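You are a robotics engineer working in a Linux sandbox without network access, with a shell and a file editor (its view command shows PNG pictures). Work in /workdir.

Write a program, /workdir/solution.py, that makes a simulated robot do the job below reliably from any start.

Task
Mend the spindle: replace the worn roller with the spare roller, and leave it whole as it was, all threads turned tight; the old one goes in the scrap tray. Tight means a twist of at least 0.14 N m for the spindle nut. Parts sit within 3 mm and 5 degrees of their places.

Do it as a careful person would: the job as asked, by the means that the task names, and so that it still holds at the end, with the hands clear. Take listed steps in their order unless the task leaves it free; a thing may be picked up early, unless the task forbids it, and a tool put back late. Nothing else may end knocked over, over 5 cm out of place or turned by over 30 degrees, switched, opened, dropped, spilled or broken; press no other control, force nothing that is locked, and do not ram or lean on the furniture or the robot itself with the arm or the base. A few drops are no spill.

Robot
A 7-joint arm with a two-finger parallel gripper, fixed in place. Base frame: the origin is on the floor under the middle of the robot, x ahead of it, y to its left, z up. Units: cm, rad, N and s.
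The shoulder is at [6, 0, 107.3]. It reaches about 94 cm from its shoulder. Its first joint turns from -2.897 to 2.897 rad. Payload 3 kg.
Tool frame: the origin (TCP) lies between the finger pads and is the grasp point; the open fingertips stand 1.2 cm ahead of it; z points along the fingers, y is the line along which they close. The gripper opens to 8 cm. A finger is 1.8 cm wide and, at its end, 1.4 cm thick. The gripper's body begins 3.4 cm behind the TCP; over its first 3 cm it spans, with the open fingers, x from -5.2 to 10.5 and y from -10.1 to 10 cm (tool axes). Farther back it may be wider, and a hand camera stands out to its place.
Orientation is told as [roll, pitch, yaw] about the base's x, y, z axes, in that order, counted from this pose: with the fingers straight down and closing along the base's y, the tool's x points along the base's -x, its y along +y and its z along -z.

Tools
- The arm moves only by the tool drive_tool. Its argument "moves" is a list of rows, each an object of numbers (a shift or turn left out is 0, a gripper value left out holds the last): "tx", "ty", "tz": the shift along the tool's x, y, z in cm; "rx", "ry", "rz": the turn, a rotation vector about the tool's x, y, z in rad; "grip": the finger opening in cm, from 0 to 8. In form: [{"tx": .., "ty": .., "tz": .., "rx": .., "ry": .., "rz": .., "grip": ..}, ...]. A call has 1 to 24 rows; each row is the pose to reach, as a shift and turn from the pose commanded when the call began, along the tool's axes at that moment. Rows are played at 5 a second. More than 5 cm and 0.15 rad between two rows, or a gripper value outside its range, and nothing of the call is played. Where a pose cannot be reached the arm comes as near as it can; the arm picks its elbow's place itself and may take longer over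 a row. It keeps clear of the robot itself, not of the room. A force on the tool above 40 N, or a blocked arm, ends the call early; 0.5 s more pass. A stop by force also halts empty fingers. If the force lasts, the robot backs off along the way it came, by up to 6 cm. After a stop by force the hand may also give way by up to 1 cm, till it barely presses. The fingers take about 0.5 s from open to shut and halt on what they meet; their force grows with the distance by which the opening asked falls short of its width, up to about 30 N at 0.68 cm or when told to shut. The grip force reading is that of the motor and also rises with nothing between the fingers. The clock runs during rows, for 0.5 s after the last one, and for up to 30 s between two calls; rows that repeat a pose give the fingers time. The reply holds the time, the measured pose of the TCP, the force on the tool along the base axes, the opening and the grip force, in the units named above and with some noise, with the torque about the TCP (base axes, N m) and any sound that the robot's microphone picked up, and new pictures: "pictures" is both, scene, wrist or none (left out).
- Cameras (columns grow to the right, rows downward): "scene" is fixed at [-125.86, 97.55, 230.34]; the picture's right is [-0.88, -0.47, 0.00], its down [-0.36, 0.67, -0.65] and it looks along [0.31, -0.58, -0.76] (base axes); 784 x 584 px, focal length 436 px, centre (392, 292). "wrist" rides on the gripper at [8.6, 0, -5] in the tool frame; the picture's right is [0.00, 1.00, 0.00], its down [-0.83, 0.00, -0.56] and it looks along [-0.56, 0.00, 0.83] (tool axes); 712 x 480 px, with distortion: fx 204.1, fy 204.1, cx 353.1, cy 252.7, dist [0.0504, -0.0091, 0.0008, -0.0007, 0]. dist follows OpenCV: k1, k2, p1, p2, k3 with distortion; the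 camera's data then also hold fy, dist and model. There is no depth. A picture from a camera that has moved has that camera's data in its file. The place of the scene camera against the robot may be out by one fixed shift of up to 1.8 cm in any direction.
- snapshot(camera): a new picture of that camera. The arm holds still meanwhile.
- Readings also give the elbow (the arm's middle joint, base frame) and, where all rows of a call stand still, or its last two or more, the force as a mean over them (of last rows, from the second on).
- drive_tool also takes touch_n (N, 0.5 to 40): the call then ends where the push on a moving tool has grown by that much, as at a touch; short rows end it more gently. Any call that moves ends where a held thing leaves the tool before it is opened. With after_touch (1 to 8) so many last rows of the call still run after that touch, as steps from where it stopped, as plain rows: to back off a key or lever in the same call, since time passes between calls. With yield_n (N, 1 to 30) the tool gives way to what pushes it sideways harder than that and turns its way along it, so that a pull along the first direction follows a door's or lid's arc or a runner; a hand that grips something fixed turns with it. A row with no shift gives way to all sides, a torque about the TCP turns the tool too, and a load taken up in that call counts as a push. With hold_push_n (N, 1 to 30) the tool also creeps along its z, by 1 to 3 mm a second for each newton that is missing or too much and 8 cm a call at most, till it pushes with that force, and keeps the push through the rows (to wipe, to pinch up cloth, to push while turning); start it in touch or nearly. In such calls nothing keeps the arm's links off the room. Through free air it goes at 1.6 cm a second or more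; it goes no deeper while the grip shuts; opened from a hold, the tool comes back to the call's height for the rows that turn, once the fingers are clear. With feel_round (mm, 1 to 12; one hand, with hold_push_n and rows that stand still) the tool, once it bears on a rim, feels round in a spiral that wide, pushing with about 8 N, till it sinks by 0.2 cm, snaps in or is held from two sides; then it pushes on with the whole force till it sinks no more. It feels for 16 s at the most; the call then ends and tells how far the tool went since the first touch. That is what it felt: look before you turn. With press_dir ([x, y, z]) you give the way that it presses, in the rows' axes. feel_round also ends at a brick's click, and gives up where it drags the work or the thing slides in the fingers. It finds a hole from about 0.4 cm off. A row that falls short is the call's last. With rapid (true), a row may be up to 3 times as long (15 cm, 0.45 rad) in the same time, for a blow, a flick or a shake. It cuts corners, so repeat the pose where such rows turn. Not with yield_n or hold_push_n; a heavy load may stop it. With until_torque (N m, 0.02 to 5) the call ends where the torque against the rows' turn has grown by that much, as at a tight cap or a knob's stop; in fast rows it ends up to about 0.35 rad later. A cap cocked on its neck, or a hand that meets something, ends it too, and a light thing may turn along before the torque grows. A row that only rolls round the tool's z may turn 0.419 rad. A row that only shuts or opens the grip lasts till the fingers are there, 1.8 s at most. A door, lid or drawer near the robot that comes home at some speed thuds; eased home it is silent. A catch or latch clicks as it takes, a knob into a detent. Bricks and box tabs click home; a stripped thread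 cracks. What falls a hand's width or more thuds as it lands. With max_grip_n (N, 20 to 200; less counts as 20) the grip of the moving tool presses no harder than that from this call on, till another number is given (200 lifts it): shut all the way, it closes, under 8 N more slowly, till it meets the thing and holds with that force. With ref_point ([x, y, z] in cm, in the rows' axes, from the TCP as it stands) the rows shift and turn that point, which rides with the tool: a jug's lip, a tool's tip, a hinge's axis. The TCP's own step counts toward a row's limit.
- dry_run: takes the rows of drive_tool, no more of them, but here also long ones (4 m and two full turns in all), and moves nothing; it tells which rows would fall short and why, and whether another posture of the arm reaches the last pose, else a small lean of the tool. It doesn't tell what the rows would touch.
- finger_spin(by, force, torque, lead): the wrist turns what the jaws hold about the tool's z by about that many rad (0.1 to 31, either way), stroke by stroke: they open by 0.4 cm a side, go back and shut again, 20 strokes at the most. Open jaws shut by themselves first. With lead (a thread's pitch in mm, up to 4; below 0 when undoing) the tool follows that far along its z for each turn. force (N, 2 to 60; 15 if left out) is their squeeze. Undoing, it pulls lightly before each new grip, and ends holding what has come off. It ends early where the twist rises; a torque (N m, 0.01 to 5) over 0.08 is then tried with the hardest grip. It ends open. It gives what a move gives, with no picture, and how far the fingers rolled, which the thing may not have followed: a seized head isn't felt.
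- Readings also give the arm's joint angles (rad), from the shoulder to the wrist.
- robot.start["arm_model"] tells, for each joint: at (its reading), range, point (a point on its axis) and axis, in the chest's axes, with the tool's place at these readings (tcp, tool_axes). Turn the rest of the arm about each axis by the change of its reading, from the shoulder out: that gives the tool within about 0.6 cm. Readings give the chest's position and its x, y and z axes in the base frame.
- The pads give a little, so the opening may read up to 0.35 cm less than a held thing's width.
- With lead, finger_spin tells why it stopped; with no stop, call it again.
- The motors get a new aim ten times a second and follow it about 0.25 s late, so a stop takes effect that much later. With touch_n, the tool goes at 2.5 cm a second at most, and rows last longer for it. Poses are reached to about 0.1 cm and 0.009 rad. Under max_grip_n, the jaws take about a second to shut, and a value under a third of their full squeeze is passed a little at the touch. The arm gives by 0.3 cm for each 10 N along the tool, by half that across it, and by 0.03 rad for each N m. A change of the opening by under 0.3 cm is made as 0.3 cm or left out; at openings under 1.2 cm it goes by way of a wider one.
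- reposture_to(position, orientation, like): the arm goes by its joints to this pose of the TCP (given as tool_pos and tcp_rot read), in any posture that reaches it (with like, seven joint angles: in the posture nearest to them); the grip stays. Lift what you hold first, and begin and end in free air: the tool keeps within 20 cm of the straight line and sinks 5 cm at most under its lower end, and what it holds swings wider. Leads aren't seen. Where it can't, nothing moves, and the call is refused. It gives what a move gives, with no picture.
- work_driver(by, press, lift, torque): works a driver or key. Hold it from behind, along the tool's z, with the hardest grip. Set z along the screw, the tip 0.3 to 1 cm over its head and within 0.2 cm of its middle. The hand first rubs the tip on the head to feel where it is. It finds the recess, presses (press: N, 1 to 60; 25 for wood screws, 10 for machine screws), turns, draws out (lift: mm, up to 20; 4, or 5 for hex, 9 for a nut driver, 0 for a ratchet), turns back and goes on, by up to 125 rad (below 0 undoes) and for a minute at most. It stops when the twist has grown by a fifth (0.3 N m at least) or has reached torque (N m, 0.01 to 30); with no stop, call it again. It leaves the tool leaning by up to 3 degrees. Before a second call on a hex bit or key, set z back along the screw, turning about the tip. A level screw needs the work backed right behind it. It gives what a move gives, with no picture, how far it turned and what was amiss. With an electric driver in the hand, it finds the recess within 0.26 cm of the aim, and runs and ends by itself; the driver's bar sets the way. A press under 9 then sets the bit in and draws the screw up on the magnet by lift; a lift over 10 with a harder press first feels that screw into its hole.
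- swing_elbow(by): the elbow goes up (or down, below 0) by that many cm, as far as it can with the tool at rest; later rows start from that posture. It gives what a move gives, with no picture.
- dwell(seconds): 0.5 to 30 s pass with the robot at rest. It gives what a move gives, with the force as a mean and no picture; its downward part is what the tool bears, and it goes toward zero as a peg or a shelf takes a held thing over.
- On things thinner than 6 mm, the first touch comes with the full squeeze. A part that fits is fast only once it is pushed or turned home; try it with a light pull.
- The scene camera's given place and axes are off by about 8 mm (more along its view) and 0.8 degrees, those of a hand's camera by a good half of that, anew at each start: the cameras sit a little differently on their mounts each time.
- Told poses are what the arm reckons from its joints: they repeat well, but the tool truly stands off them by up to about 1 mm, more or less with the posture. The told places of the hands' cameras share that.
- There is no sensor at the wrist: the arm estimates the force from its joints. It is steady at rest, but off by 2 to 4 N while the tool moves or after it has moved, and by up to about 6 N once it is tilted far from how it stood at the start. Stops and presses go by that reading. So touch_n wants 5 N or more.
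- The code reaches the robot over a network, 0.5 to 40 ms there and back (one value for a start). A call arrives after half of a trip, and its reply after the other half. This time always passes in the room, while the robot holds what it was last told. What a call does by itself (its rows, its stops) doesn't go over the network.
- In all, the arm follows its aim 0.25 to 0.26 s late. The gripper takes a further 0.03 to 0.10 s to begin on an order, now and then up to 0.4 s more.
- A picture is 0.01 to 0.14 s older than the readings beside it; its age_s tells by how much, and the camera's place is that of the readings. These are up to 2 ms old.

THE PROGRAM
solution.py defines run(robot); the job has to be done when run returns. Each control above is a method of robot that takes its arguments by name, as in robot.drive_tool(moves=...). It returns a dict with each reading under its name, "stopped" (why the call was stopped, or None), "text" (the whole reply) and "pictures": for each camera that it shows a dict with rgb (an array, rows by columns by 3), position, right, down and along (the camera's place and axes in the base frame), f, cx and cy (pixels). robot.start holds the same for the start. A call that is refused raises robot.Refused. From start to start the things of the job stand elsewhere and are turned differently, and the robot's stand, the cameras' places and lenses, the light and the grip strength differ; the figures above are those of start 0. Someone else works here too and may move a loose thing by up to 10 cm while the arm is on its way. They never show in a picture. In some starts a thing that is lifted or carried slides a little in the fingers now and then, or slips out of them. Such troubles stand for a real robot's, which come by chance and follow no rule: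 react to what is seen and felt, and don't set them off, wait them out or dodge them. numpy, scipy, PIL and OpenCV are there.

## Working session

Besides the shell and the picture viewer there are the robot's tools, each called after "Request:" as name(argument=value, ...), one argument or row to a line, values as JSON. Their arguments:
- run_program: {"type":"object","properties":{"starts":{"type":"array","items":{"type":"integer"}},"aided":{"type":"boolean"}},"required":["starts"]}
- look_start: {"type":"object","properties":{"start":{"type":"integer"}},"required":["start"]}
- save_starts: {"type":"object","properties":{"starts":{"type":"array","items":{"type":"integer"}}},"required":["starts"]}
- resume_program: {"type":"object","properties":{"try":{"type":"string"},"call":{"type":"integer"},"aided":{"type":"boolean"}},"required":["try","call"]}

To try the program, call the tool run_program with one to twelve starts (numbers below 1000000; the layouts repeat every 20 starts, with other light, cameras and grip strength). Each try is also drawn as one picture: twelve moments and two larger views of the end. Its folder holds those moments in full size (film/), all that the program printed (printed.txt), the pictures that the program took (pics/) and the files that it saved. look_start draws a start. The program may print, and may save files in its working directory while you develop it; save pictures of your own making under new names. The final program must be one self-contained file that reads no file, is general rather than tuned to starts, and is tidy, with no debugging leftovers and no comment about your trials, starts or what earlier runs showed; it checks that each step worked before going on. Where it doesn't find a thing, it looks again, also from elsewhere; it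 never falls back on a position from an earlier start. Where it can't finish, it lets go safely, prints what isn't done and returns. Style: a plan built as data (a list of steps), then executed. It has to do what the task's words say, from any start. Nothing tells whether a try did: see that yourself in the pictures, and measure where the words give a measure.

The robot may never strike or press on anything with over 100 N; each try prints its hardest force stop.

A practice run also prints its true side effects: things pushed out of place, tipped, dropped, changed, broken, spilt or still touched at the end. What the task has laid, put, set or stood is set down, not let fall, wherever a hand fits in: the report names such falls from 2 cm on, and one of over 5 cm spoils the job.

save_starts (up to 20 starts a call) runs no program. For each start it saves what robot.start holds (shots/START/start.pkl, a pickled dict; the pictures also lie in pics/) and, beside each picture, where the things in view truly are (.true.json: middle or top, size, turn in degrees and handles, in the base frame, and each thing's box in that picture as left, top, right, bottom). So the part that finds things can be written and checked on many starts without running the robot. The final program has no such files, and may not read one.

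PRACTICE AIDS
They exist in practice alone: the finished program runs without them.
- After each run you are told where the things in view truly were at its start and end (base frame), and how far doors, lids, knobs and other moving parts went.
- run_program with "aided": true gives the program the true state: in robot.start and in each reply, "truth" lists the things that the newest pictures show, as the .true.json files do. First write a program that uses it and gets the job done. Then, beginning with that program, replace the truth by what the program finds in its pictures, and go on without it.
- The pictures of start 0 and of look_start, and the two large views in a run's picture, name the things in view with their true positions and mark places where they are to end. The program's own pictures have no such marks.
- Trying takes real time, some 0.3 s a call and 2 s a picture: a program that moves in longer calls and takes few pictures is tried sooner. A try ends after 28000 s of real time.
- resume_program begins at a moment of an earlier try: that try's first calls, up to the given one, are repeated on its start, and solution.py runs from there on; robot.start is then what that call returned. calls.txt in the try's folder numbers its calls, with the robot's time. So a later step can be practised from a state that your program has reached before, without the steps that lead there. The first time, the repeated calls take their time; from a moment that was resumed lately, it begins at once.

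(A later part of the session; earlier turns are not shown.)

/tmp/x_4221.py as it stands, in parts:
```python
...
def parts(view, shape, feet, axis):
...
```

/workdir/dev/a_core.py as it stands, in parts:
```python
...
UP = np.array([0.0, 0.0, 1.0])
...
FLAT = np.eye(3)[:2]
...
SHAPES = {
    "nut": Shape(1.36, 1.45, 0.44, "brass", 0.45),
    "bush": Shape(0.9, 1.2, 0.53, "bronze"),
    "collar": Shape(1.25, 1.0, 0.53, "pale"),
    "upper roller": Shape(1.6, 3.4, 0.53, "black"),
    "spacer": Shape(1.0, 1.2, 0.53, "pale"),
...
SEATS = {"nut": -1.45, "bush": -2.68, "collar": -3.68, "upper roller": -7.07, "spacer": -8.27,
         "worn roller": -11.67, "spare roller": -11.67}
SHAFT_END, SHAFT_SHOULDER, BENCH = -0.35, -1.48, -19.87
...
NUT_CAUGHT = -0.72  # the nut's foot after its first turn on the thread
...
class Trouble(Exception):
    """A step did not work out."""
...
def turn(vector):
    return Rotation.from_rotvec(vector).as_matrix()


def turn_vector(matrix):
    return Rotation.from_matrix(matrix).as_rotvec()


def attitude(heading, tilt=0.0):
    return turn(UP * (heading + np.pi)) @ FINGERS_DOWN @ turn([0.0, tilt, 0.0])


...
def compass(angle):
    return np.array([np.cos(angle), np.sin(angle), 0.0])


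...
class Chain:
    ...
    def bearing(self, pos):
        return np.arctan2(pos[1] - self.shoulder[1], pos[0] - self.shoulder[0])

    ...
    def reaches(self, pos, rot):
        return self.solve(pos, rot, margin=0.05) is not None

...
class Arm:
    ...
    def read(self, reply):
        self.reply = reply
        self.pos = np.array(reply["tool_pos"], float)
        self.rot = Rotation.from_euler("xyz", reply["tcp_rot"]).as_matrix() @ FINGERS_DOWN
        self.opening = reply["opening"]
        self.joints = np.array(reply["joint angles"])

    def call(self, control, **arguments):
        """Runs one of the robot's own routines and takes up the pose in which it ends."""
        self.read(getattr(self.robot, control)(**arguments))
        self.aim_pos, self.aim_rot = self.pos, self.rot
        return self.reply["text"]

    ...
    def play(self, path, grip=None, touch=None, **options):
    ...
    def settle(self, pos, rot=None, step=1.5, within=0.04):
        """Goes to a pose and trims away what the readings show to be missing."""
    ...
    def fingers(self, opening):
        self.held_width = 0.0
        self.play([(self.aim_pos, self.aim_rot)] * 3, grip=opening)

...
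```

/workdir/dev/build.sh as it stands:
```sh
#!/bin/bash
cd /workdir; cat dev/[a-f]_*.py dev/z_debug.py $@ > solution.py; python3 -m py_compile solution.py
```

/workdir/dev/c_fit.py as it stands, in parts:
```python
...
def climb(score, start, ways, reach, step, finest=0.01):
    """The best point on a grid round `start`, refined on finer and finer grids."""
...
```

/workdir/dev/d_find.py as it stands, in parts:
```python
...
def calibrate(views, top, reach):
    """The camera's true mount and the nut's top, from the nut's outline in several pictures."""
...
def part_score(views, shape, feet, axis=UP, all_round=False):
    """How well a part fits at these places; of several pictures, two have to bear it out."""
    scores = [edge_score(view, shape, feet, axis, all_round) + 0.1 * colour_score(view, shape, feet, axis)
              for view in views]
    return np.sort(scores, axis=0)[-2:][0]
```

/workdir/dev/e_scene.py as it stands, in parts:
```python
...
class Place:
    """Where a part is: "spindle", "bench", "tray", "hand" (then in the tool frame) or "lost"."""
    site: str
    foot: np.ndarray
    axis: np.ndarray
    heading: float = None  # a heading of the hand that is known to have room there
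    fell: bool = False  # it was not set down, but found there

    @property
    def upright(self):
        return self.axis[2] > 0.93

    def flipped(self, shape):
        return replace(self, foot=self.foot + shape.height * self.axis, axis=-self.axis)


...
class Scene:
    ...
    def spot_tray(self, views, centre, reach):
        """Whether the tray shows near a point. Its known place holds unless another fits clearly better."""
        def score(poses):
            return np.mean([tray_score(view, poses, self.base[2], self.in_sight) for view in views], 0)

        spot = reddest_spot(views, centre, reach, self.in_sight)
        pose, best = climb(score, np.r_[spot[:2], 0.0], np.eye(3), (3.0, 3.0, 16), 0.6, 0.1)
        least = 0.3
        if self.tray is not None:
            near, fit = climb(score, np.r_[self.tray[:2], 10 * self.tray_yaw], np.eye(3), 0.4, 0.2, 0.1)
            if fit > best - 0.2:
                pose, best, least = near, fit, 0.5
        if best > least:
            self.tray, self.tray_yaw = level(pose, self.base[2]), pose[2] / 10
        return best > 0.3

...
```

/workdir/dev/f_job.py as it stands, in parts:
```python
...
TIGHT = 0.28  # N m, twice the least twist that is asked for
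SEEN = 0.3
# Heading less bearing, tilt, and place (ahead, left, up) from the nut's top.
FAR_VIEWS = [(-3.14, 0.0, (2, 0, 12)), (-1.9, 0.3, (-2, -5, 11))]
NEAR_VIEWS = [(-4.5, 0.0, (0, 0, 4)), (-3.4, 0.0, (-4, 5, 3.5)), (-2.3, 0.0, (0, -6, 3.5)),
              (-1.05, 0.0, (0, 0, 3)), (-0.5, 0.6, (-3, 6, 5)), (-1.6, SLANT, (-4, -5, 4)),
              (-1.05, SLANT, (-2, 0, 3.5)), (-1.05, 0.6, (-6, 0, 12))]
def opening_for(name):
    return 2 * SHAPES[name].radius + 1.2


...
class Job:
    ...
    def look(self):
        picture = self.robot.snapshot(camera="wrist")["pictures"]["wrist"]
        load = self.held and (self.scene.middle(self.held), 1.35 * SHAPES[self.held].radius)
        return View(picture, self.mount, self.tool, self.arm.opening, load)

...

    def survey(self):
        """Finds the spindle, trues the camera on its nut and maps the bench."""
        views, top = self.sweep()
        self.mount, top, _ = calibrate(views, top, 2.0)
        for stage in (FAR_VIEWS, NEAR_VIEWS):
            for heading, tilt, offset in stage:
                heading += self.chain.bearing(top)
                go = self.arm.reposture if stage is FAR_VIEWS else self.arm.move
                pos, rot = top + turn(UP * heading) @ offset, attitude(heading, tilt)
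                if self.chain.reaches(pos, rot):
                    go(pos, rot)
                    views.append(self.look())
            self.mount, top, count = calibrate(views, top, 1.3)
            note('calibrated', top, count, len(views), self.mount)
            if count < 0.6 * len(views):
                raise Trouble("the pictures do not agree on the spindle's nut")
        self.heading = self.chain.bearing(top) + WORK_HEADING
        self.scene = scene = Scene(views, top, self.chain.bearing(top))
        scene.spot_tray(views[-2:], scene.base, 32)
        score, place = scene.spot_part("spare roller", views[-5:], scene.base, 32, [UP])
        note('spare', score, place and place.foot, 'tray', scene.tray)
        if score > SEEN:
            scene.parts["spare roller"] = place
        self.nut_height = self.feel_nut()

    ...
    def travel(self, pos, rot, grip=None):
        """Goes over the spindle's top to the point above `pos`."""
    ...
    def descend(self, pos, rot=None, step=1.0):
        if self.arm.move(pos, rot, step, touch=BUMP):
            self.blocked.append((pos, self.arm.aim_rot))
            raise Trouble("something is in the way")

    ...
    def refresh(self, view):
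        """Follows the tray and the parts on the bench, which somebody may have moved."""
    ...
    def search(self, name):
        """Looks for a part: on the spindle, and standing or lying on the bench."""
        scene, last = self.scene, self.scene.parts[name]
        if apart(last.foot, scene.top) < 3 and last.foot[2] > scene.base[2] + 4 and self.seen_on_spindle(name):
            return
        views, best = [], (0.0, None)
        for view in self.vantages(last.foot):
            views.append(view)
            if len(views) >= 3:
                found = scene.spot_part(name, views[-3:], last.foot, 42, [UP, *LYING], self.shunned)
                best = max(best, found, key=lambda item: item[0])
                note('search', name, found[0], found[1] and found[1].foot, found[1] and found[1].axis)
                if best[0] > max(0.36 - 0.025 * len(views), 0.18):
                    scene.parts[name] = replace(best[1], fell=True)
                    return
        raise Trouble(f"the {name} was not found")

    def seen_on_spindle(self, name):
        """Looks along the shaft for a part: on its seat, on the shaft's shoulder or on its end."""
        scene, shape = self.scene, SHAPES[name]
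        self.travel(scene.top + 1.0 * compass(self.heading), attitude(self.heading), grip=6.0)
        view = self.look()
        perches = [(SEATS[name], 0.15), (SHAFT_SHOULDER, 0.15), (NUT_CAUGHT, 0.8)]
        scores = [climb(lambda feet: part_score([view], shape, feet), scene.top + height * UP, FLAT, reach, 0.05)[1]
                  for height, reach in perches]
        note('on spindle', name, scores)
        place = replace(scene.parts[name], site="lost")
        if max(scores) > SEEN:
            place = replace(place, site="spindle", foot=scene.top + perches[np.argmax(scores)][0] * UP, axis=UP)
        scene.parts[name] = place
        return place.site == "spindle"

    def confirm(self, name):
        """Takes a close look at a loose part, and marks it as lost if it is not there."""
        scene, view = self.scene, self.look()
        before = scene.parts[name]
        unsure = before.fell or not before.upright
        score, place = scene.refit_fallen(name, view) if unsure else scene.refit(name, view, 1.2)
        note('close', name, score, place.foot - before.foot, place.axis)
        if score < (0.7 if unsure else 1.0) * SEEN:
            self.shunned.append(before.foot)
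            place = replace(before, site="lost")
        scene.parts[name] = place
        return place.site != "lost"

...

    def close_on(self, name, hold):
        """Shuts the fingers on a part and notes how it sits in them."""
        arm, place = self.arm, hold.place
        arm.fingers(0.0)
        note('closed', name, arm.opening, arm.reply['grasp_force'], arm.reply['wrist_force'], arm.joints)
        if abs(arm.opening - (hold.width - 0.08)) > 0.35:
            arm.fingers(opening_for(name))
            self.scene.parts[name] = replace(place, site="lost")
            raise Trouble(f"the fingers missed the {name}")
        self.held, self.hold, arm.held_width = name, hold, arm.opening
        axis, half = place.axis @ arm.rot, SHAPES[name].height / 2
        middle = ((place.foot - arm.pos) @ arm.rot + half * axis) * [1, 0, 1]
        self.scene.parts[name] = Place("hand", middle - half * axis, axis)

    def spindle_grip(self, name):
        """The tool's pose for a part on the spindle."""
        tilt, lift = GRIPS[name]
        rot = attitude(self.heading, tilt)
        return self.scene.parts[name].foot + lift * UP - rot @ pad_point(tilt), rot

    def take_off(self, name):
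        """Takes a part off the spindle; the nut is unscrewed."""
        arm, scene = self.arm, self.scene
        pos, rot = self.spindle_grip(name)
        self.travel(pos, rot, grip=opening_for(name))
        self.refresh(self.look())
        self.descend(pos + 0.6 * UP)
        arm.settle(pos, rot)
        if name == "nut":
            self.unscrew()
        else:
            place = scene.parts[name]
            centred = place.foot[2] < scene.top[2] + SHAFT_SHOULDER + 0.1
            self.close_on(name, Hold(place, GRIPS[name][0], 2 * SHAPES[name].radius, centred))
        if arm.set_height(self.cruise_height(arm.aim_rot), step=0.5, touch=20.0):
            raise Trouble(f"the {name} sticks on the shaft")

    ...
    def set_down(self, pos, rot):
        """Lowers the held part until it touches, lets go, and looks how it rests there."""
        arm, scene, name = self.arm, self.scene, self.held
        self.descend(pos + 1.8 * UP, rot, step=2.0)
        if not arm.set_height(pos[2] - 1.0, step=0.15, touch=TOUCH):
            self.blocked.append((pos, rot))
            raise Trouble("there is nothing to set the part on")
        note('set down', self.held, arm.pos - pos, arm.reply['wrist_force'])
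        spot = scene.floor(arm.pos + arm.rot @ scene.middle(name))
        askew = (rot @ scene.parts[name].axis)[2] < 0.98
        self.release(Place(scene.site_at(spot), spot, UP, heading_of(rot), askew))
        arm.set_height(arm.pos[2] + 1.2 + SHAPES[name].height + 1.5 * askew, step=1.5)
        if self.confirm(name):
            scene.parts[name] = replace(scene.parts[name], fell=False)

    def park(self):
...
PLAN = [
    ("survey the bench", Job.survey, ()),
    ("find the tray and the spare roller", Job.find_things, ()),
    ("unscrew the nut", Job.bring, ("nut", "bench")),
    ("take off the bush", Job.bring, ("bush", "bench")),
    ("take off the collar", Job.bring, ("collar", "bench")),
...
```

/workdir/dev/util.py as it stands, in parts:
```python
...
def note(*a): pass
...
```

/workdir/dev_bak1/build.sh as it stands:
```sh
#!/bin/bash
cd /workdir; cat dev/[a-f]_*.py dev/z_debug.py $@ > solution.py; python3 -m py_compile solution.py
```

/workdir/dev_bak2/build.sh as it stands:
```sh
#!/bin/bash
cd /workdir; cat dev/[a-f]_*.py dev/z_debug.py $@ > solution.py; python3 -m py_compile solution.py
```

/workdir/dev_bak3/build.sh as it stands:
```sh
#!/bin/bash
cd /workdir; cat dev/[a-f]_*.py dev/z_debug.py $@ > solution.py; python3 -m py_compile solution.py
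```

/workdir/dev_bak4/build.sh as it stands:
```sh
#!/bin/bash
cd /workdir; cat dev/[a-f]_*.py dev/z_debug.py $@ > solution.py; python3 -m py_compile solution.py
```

View /tmp/m.png

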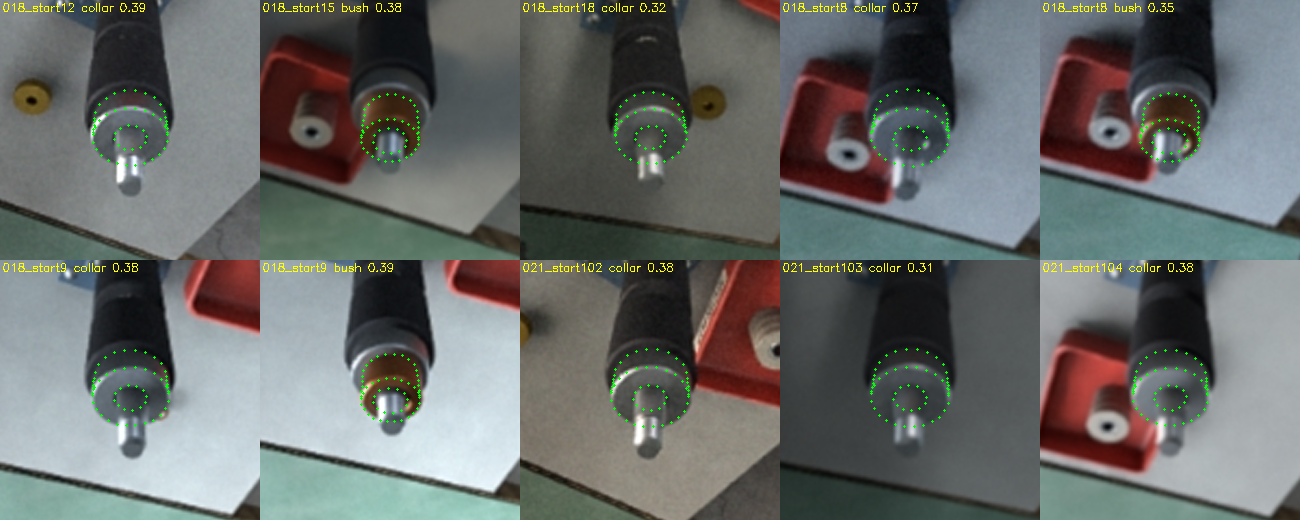

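```bash
cd /workdir; python3 - <<'EOF'
import re
p='dev/f_job.py'; s=open(p).read()
def rep(a,b,n=1):
    global s
    assert s.count(a)==n,(a,s.count(a)); s=s.replace(a,b)

rep('''        for stage in (FAR_VIEWS, NEAR_VIEWS):
            for heading, tilt, offset in stage:
                heading += self.chain.bearing(top)
                go = self.arm.reposture if stage is FAR_VIEWS else self.arm.move
                pos, rot = top + turn(UP * heading) @ offset, attitude(heading, tilt)
                if self.chain.reaches(pos, rot):
                    go(pos, rot)
                    views.append(self.look())
            self.mount, top, count = calibrate(views, top, 1.3)
            note('calibrated', top, count, len(views), self.mount)
            if count < 0.6 * len(views):
                raise Trouble("the pictures do not agree on the spindle's nut")
''','''        for stations, go in ((FAR_VIEWS, self.arm.reposture), (NEAR_VIEWS, self.arm.move)):
            for aside in (0.0, -0.3, 0.2):
                views += self.circle(top, stations, aside, go)
                self.mount, top, count = calibrate(views, top, 1.3)
                note('calibrated', top, count, len(views), self.mount)
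                if count >= 0.6 * len(views):
                    break
            else:
                raise Trouble("the pictures do not agree on the spindle's nut")
''')
rep('''    def survey(self):
''','''    def circle(self, top, stations, aside, go):
        """Pictures of the nut from these stations, all turned round it by `aside`."""
        for heading, tilt, offset in stations:
            heading += self.chain.bearing(top) + aside
            pos, rot = top + turn(UP * heading) @ offset, attitude(heading, tilt)
            if self.chain.reaches(pos, rot):
                go(pos, rot)
                yield self.look()

    def survey(self):
''')
a=s.index('    def seen_on_spindle(self, name):'); b=s.index('    def confirm(self, name):')
s=s[:a]+'''    def found_on_spindle(self, name):
        """Looks for a part on its seat, on the shaft's shoulder and on its end. If in doubt, feels for it."""
        scene, shape = self.scene, SHAPES[name]
        self.travel(scene.top + compass(self.heading), attitude(self.heading), grip=6.0)
        view = self.look()
        perches = [(SEATS[name], 0.15), (SHAFT_SHOULDER, 0.15), (NUT_CAUGHT, 0.8)]
        scores = [climb(lambda feet: part_score([view], shape, feet), scene.top + height * UP, FLAT, reach, 0.05)[1]
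                  for height, reach in perches]
        note('on spindle', name, scores)
        clear = max(scores) > CLEAR
        height = perches[np.argmax(scores)][0] if clear else SEATS[name]
        scene.parts[name] = replace(scene.parts[name], site="spindle", foot=scene.top + height * UP, axis=UP)
        if not clear:
            self.reach_down_shaft(name)
            if not self.pinch(2 * shape.radius):
                scene.parts[name] = replace(scene.parts[name], site="lost")
            note('pinch', name, self.arm.opening)
            self.arm.fingers(opening_for(name))
        return scene.parts[name].site == "spindle"

'''+s[b:]
s=s.replace('seen_on_spindle','found_on_spindle')
rep('''    def close_on(self, name, hold):
        """Shuts the fingers on a part and notes how it sits in them."""
        arm, place = self.arm, hold.place
        arm.fingers(0.0)
        note('closed', name, arm.opening, arm.reply['grasp_force'], arm.reply['wrist_force'], arm.joints)
        if abs(arm.opening - (hold.width - 0.08)) > 0.35:
''','''    def pinch(self, width):
        """Shuts the fingers and tells whether they halt on something of this width."""
        self.arm.fingers(0.0)
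        note('closed', width, self.arm.opening, self.arm.reply['grasp_force'], self.arm.reply['wrist_force'], self.arm.joints)
        return abs(self.arm.opening + PAD_GIVE - width) < 0.35

    def close_on(self, name, hold):
        """Grips a part and works out how it sits in the fingers."""
        arm, place = self.arm, hold.place
        if not self.pinch(hold.width):
''')
rep('''    def take_off(self, name):
        """Takes a part off the spindle; the nut is unscrewed."""
        arm, scene = self.arm, self.scene
        pos, rot = self.spindle_grip(name)
        self.travel(pos, rot, grip=opening_for(name))
        self.refresh(self.look())
        self.descend(pos + 0.6 * UP)
        arm.settle(pos, rot)
''','''    def reach_down_shaft(self, name):
        """Puts the open fingers round a part on the spindle."""
        pos, rot = self.spindle_grip(name)
        self.travel(pos, rot, grip=opening_for(name))
        self.refresh(self.look())
        self.descend(pos + 0.6 * UP)
        self.arm.settle(pos, rot)

    def take_off(self, name):
        """Takes a part off the spindle; the nut is unscrewed."""
        arm, scene = self.arm, self.scene
        self.reach_down_shaft(name)
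''')
rep('''SEEN = 0.3
''','''SEEN, CLEAR = 0.3, 0.36  # scores from which a part counts as seen on the bench and on the shaft
PAD_GIVE = 0.08
''')
rep('''            scene.parts[name] = replace(scene.parts[name], fell=False)
''','''            # Seen from straight above, the nut's two ends look alike.
            scene.parts[name] = replace(scene.parts[name], unsure=bool(SHAPES[name].neck and self.hold.tilt))
''')
rep('''        unsure = before.fell or not before.upright
''','''        unsure = before.unsure or not before.upright
''')
s=s.replace('.fell','.unsure').replace('fell=True','unsure=True')
open(p,'w').write(s)
p='dev/e_scene.py'; s=open(p).read()
rep('''    fell: bool = False  # it was not set down, but found there''','''    unsure: bool = False  # it may rest in any way, as after a fall''')
rep('''        if best > least:
''','''        note('tray', best, pose)
        if best > least:
''')
open(p,'w').write(s)
EOF
grep -n "fell" dev/[a-f]_*.py; grep -n "def search" -A6 dev/f_job.py
```

```text
261:    def search(self, name):
262-        """Looks for a part: on the spindle, and standing or lying on the bench."""
263-        scene, last = self.scene, self.scene.parts[name]
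264-        if apart(last.foot, scene.top) < 3 and last.foot[2] > scene.base[2] + 4 and self.found_on_spindle(name):
265-            return
266-        views, best = [], (0.0, None)
267-        for view in self.vantages(last.foot):
```

```bash
cd /workdir; cat > dev/h_twist.py <<'EOF'

# ---- development only: measure the twist that undoes the nut
def _twist(self):
    arm=self.arm
    self.reach_down_shaft('nut'); arm.fingers(0.0)
    arm.call('dwell',seconds=1.0); base=arm.reply['wrist_torque'][2]; r0=arm.rot; pos=arm.pos
    out=[]
    for i in range(1,31):
        rot=turn(UP*0.015*i)@r0
        arm.play([(pos,rot)]*2)
        out.append((round(float(turn_vector(arm.rot@r0.T)[2]),3),round(arm.reply['wrist_torque'][2]-base,3)))
    print('undo',out)
    arm.fingers(4.0)
PLAN.insert(-2,('measure',_twist,()))
EOF
dev/build.sh dev/h_twist.py
```

```text
(no output)
```

Request:
run_program(
  starts=[303,311,315],
  aided=true,
)

```text
start 303: the program ran to its end; ended at 894 s after 361 calls; force stops 0; side effects: none; picture: runs/023_start303/film.png
truly, at the start (base frame, cm): rubber roller middle [63.8, 35.5, 79.3], turned -45.0 degrees; spare roller middle [54.4, 42.9, 75.7], turned -141.0 degrees; rubber roller middle [63.8, 35.5, 88.5], turned -45.0 degrees; steel collar middle [63.8, 35.5, 90.7], turned -45.0 degrees; bronze bush middle [63.8, 35.5, 91.8], turned -45.0 degrees; spindle nut middle [63.8, 35.5, 93.1], turned -45.0 degrees; worn roller middle [63.8, 35.5, 83.9], turned -45.0 degrees; scrap tray top [78.1, 26.9, 74.4], turned -145.0 degrees
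truly, at the end (base frame, cm): rubber roller middle [63.8, 35.5, 79.3], turned -45.0 degrees; spare roller middle [63.8, 35.5, 83.9], turned -150.0 degrees; rubber roller middle [63.8, 35.5, 88.5], turned -45.0 degrees; steel collar middle [63.8, 35.5, 90.7], turned -46.0 degrees; bronze bush middle [63.8, 35.5, 91.8], turned -50.0 degrees; spindle nut middle [63.8, 35.5, 93.2], turned -20.0 degrees; worn roller middle [77.8, 26.9, 76.1], turned -22.0 degrees; scrap tray top [78.1, 26.9, 74.4], turned -145.0 degrees; scrap tray middle [78.1, 26.9, 75.5], turned -145.0 degrees; leaflet middle [93.9, 47.3, 87.3], turned -44.0 degrees; diary middle [89.1, 12.0, 74.8], turned -47.0 degrees; planner middle [97.4, 20.4, 74.8], turned -41.0 degrees; jotter middle [80.8, 3.7, 74.8], turned -42.0 degrees
truly, parts that move: brown mailer left inner wall turns from 90 (shut) to 0 (open) degrees: 0 at the start, 0 to 0 on the way, 0 at the end; brown mailer left wall top turns from 90 (shut) to 0 (open) degrees: 0 at the start, 0 to 0 on the way, 0 at the end; brown mailer left outer wall turns from 90 (shut) to 0 (open) degrees: -0 at the start, -0 to -0 on the way, -0 at the end; brown mailer left back ear turns from 90 (shut) to 0 (open) degrees: 0 at the start, 0 to 0 on the way, 0 at the end; brown mailer left lid wing turns from 90 (shut) to 0 (open) degrees: 0 at the start, 0 to 0 on the way, 0 at the end
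undo [(0.005, -0.22), (0.024, -0.27), (0.045, -0.27), (0.063, -0.26), (0.073, -0.29), (0.091, -0.22), (0.101, -0.31), (0.122, -0.33), (0.132, -0.33), (0.152, -0.26), (0.164, -0.24), (0.185, -0.2), (0.197, -0.22), (0.209, -0.23), (0.223, -0.22), (0.246, -0.17), (0.253, -0.2), (0.267, -0.21), (0.288, -0.23), (0.302, -0.25), (0.316, -0.11), (0.33, -0.04), (0.344, -0.06), (0.359, -0.08), (0.375, -0.05), (0.391, -0.09), (0.407, -0.17), (0.419, -0.1), (0.438, -0.18), (0.45, -0.24)]
The spindle is mended.

start 311: the program ran to its end; ended at 1061 s after 440 calls; force stops 0; side effects: none; picture: runs/023_start311/film.png
truly, at the start (base frame, cm): rubber roller middle [28.4, 56.7, 79.3], turned -45.0 degrees; spare roller middle [26.7, 70.8, 75.7], turned 58.0 degrees; nylon spacer middle [28.4, 56.7, 86.2], turned -45.0 degrees; rubber roller middle [28.4, 56.7, 88.5], turned -45.0 degrees; steel collar middle [28.4, 56.7, 90.7], turned -45.0 degrees; bronze bush middle [28.4, 56.7, 91.8], turned -45.0 degrees; spindle nut middle [28.4, 56.7, 93.1], turned -45.0 degrees; worn roller middle [28.4, 56.7, 83.9], turned -45.0 degrees; scrap tray top [17.8, 67.3, 74.4], turned -45.0 degrees; jotter middle [45.4, 24.9, 74.8], turned -42.0 degrees; diary middle [53.7, 33.2, 74.8], turned -47.0 degrees; brown mailer left inner wall middle [57.2, 22.9, 74.1], turned to 0.0 degrees (shut 90.0, open 0.0)
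truly, at the end (base frame, cm): rubber roller middle [28.4, 56.7, 79.3], turned -45.0 degrees; spare roller middle [28.4, 56.7, 83.9], turned -84.0 degrees; rubber roller middle [28.4, 56.7, 88.5], turned -55.0 degrees; steel collar middle [28.4, 56.7, 90.7], turned 102.0 degrees; bronze bush middle [28.4, 56.7, 91.8], turned -46.0 degrees; spindle nut middle [28.4, 56.7, 93.2], turned -12.0 degrees; worn roller middle [17.8, 67.1, 76.1], turned -33.0 degrees; scrap tray top [17.8, 67.3, 74.4], turned -45.0 degrees; scrap tray middle [17.8, 67.3, 75.5], turned -45.0 degrees
truly, parts that move: brown mailer left inner wall turns from 90 (shut) to 0 (open) degrees: 0 at the start, 0 to 0 on the way, 0 at the end; brown mailer left outer wall turns from 90 (shut) to 0 (open) degrees: -0 at the start, -0 to -0 on the way, -0 at the end; brown mailer left back ear turns from 90 (shut) to 0 (open) degrees: 0 at the start, 0 to 0 on the way, 0 at the end; brown mailer left lid wing turns from 90 (shut) to 0 (open) degrees: 0 at the start, 0 to 0 on the way, 0 at the end; brown mailer left wall top turns from 90 (shut) to 0 (open) degrees: 0 at the start, 0 to 0 on the way, 0 at the end; brown mailer left front ear turns from 90 (shut) to 0 (open) degrees: -0 at the start, -0 to -0 on the way, -0 at the end
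undo [(0.005, -0.21), (0.031, -0.41), (0.044, -0.3), (0.061, -0.17), (0.077, -0.21), (0.086, -0.19), (0.107, -0.24), (0.114, -0.28), (0.134, -0.49), (0.145, -0.65), (0.166, -0.32), (0.178, -0.33), (0.197, -0.52), (0.209, -0.25), (0.222, -0.3), (0.243, -0.2), (0.253, -0.23), (0.274, -0.39), (0.286, -0.28), (0.298, -0.38), (0.311, -0.32), (0.331, -0.44), (0.342, -0.27), (0.365, -0.38), (0.377, -0.39), (0.388, -0.23), (0.405, -0.48), (0.417, -0.54), (0.439, -0.23), (0.454, -0.33)]
The spindle is mended.

start 315: the program ran to its end; ended at 931 s after 376 calls; force stops 0; side effects: none; picture: runs/023_start315/film.png
truly, at the start (base frame, cm): rubber roller middle [75.2, -5.0, 79.3], turned -90.0 degrees; spare roller middle [76.6, -27.7, 75.7], turned -154.0 degrees; rubber roller middle [75.2, -5.0, 88.5], turned -90.0 degrees; spindle nut middle [75.2, -5.0, 93.1], turned -90.0 degrees; worn roller middle [75.2, -5.0, 83.9], turned -90.0 degrees; scrap tray top [75.2, 10.0, 74.4], turned -90.0 degrees
truly, at the end (base frame, cm): rubber roller middle [75.2, -5.0, 79.3], turned -90.0 degrees; spare roller middle [75.2, -5.0, 83.9], turned -155.0 degrees; rubber roller middle [75.2, -5.0, 88.5], turned -90.0 degrees; steel collar middle [75.2, -5.0, 90.7], turned -90.0 degrees; bronze bush middle [75.2, -5.0, 91.8], turned -87.0 degrees; spindle nut middle [75.2, -5.0, 93.2], turned -67.0 degrees; worn roller middle [75.3, 10.1, 76.1], turned -66.0 degrees; scrap tray top [75.3, 10.0, 74.4], turned -90.0 degrees; scrap tray middle [75.3, 10.0, 75.5], turned -90.0 degrees
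truly, parts that move: brown mailer left inner wall turns from 90 (shut) to 0 (open) degrees: 0 at the start, 0 to 0 on the way, 0 at the end; brown mailer left outer wall turns from 90 (shut) to 0 (open) degrees: -0 at the start, -0 to -0 on the way, -0 at the end; brown mailer left front ear turns from 90 (shut) to 0 (open) degrees: -0 at the start, -0 to -0 on the way, -0 at the end; brown mailer left back ear turns from 90 (shut) to 0 (open) degrees: 0 at the start, 0 to 0 on the way, 0 at the end; brown mailer left wall top turns from 90 (shut) to 0 (open) degrees: 0 at the start, 0 to 0 on the way, 0 at the end; brown mailer left lid wing turns from 90 (shut) to 0 (open) degrees: 0 at the start, 0 to 0 on the way, 0 at the end
undo [(0.011, -0.15), (0.021, -0.24), (0.04, -0.29), (0.061, -0.2), (0.079, -0.28), (0.091, -0.34), (0.101, -0.28), (0.12, -0.27), (0.14, -0.28), (0.152, -0.21), (0.164, -0.21), (0.178, -0.26), (0.199, -0.24), (0.211, -0.21), (0.223, -0.12), (0.241, -0.14), (0.253, -0.09), (0.267, -0.03), (0.285, -0.12), (0.304, -0.08), (0.314, -0.08), (0.328, -0.11), (0.346, -0.13), (0.363, -0.09), (0.377, -0.02), (0.393, -0.13), (0.408, -0.03), (0.415, -0.02), (0.438, 0.02), (0.45, -0.02)]
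The spindle is mended.
```

```bash
cd /workdir; dev/build.sh; for d in runs/023_*; do echo == $d; grep "TROUBLE\|SLIP\|search\|missing\|EVENT\|pinch\|close " $d/notes.txt | grep -v "finger_spin" | grep -v "close .* 0\.[5-8].* \[0.00 0.00 1.00\]" | cut -c1-200; done; grep -h " tray " runs/023_*/notes.txt | grep -v "spare\|check" | awk '{print $5}' | sort -n | tr '\n' ' '
```

```text
== runs/023_start303
== runs/023_start311
c252 p45 t642 EVENT drive_tool stopped in row 5: the held thing left the tool; the commanded pose is now the measured one [11.82 53.58 82.63] []
c252 p45 t642 SLIP upper roller [11.82 53.58 82.63]
c262 p48 t652 search upper roller 0.627 [11.75 53.56 73.98] [0.00 0.00 1.00]
c291 p53 t713 EVENT drive_tool stopped in row 17: the held thing left the tool; the commanded pose is now the measured one [45.08 48.75 94.77] ['heard: thud']
c291 p53 t713 SLIP collar [45.08 48.75 94.77]
c301 p56 t722 search collar 0.804 [47.99 42.25 73.98] [0.00 0.00 1.00]
== runs/023_start315
0.455 0.458 0.458 0.479 0.500 0.500 0.500 0.527 0.542 0.542 0.543 0.568 0.578 0.583 0.583 0.603 0.604 0.604 0.604 0.659 0.662 0.667 0.667 0.686 0.700 0.705 0.733 0.735 0.750 0.848 0.851 0.852 0.852 0.933 0.944 0.954 0.979 0.979 0.991 0.991 0.995 0.999 1.000 1.000 1.000 1.000 1.000 1.000 1.000 1.000 1.000 1.000 1.000 
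```

```bash
cd /workdir; cat > dev/final.sh <<'EOF'
#!/bin/bash
cd /workdir; cat dev/[a-f]_*.py | grep -v "^ *note(" > ${1:-solution.py}; python3 -m py_compile ${1:-solution.py}
EOF
chmod +x dev/final.sh; dev/final.sh /tmp/final.py; awk 'length>110{print FILENAME":"FNR": "length}' /tmp/final.py | wc -l; awk 'length>120{print FILENAME":"FNR": "length}' /tmp/final.py; python3 - <<'EOF'
import ast,re,collections
src=open('/tmp/final.py').read(); t=ast.parse(src)
names=collections.Counter(re.findall(r'[A-Za-z_]\w*',src))
for n in ast.walk(t):
    if isinstance(n,(ast.FunctionDef,ast.ClassDef)) and names[n.name]<2 and not n.name.startswith('__'): print('unused def',n.name)
for n in t.body:
    if isinstance(n,ast.Assign):
        for x in ast.walk(n.targets[0]):
            if isinstance(x,ast.Name) and names[x.id]<2: print('unused const',x.id)
for f in ast.walk(t):
    if isinstance(f,ast.FunctionDef):
        st={x.id for x in ast.walk(f) if isinstance(x,ast.Name) and isinstance(x.ctx,ast.Store)}|{a.arg for a in f.args.args}
        ld={x.id for x in ast.walk(f) if isinstance(x,ast.Name) and isinstance(x.ctx,ast.Load)}
        if st-ld-{'_','self'}: print(f.name,st-ld-{'_','self'})
attrs=collections.Counter(x.attr for x in ast.walk(t) if isinstance(x,ast.Attribute) and isinstance(x.ctx,ast.Load))
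print({x.attr for x in ast.walk(t) if isinstance(x,ast.Attribute) and isinstance(x.ctx,ast.Store) and not attrs[x.attr]})
EOF
dev/build.sh
```

```text
25
run {'words'}
set()
```

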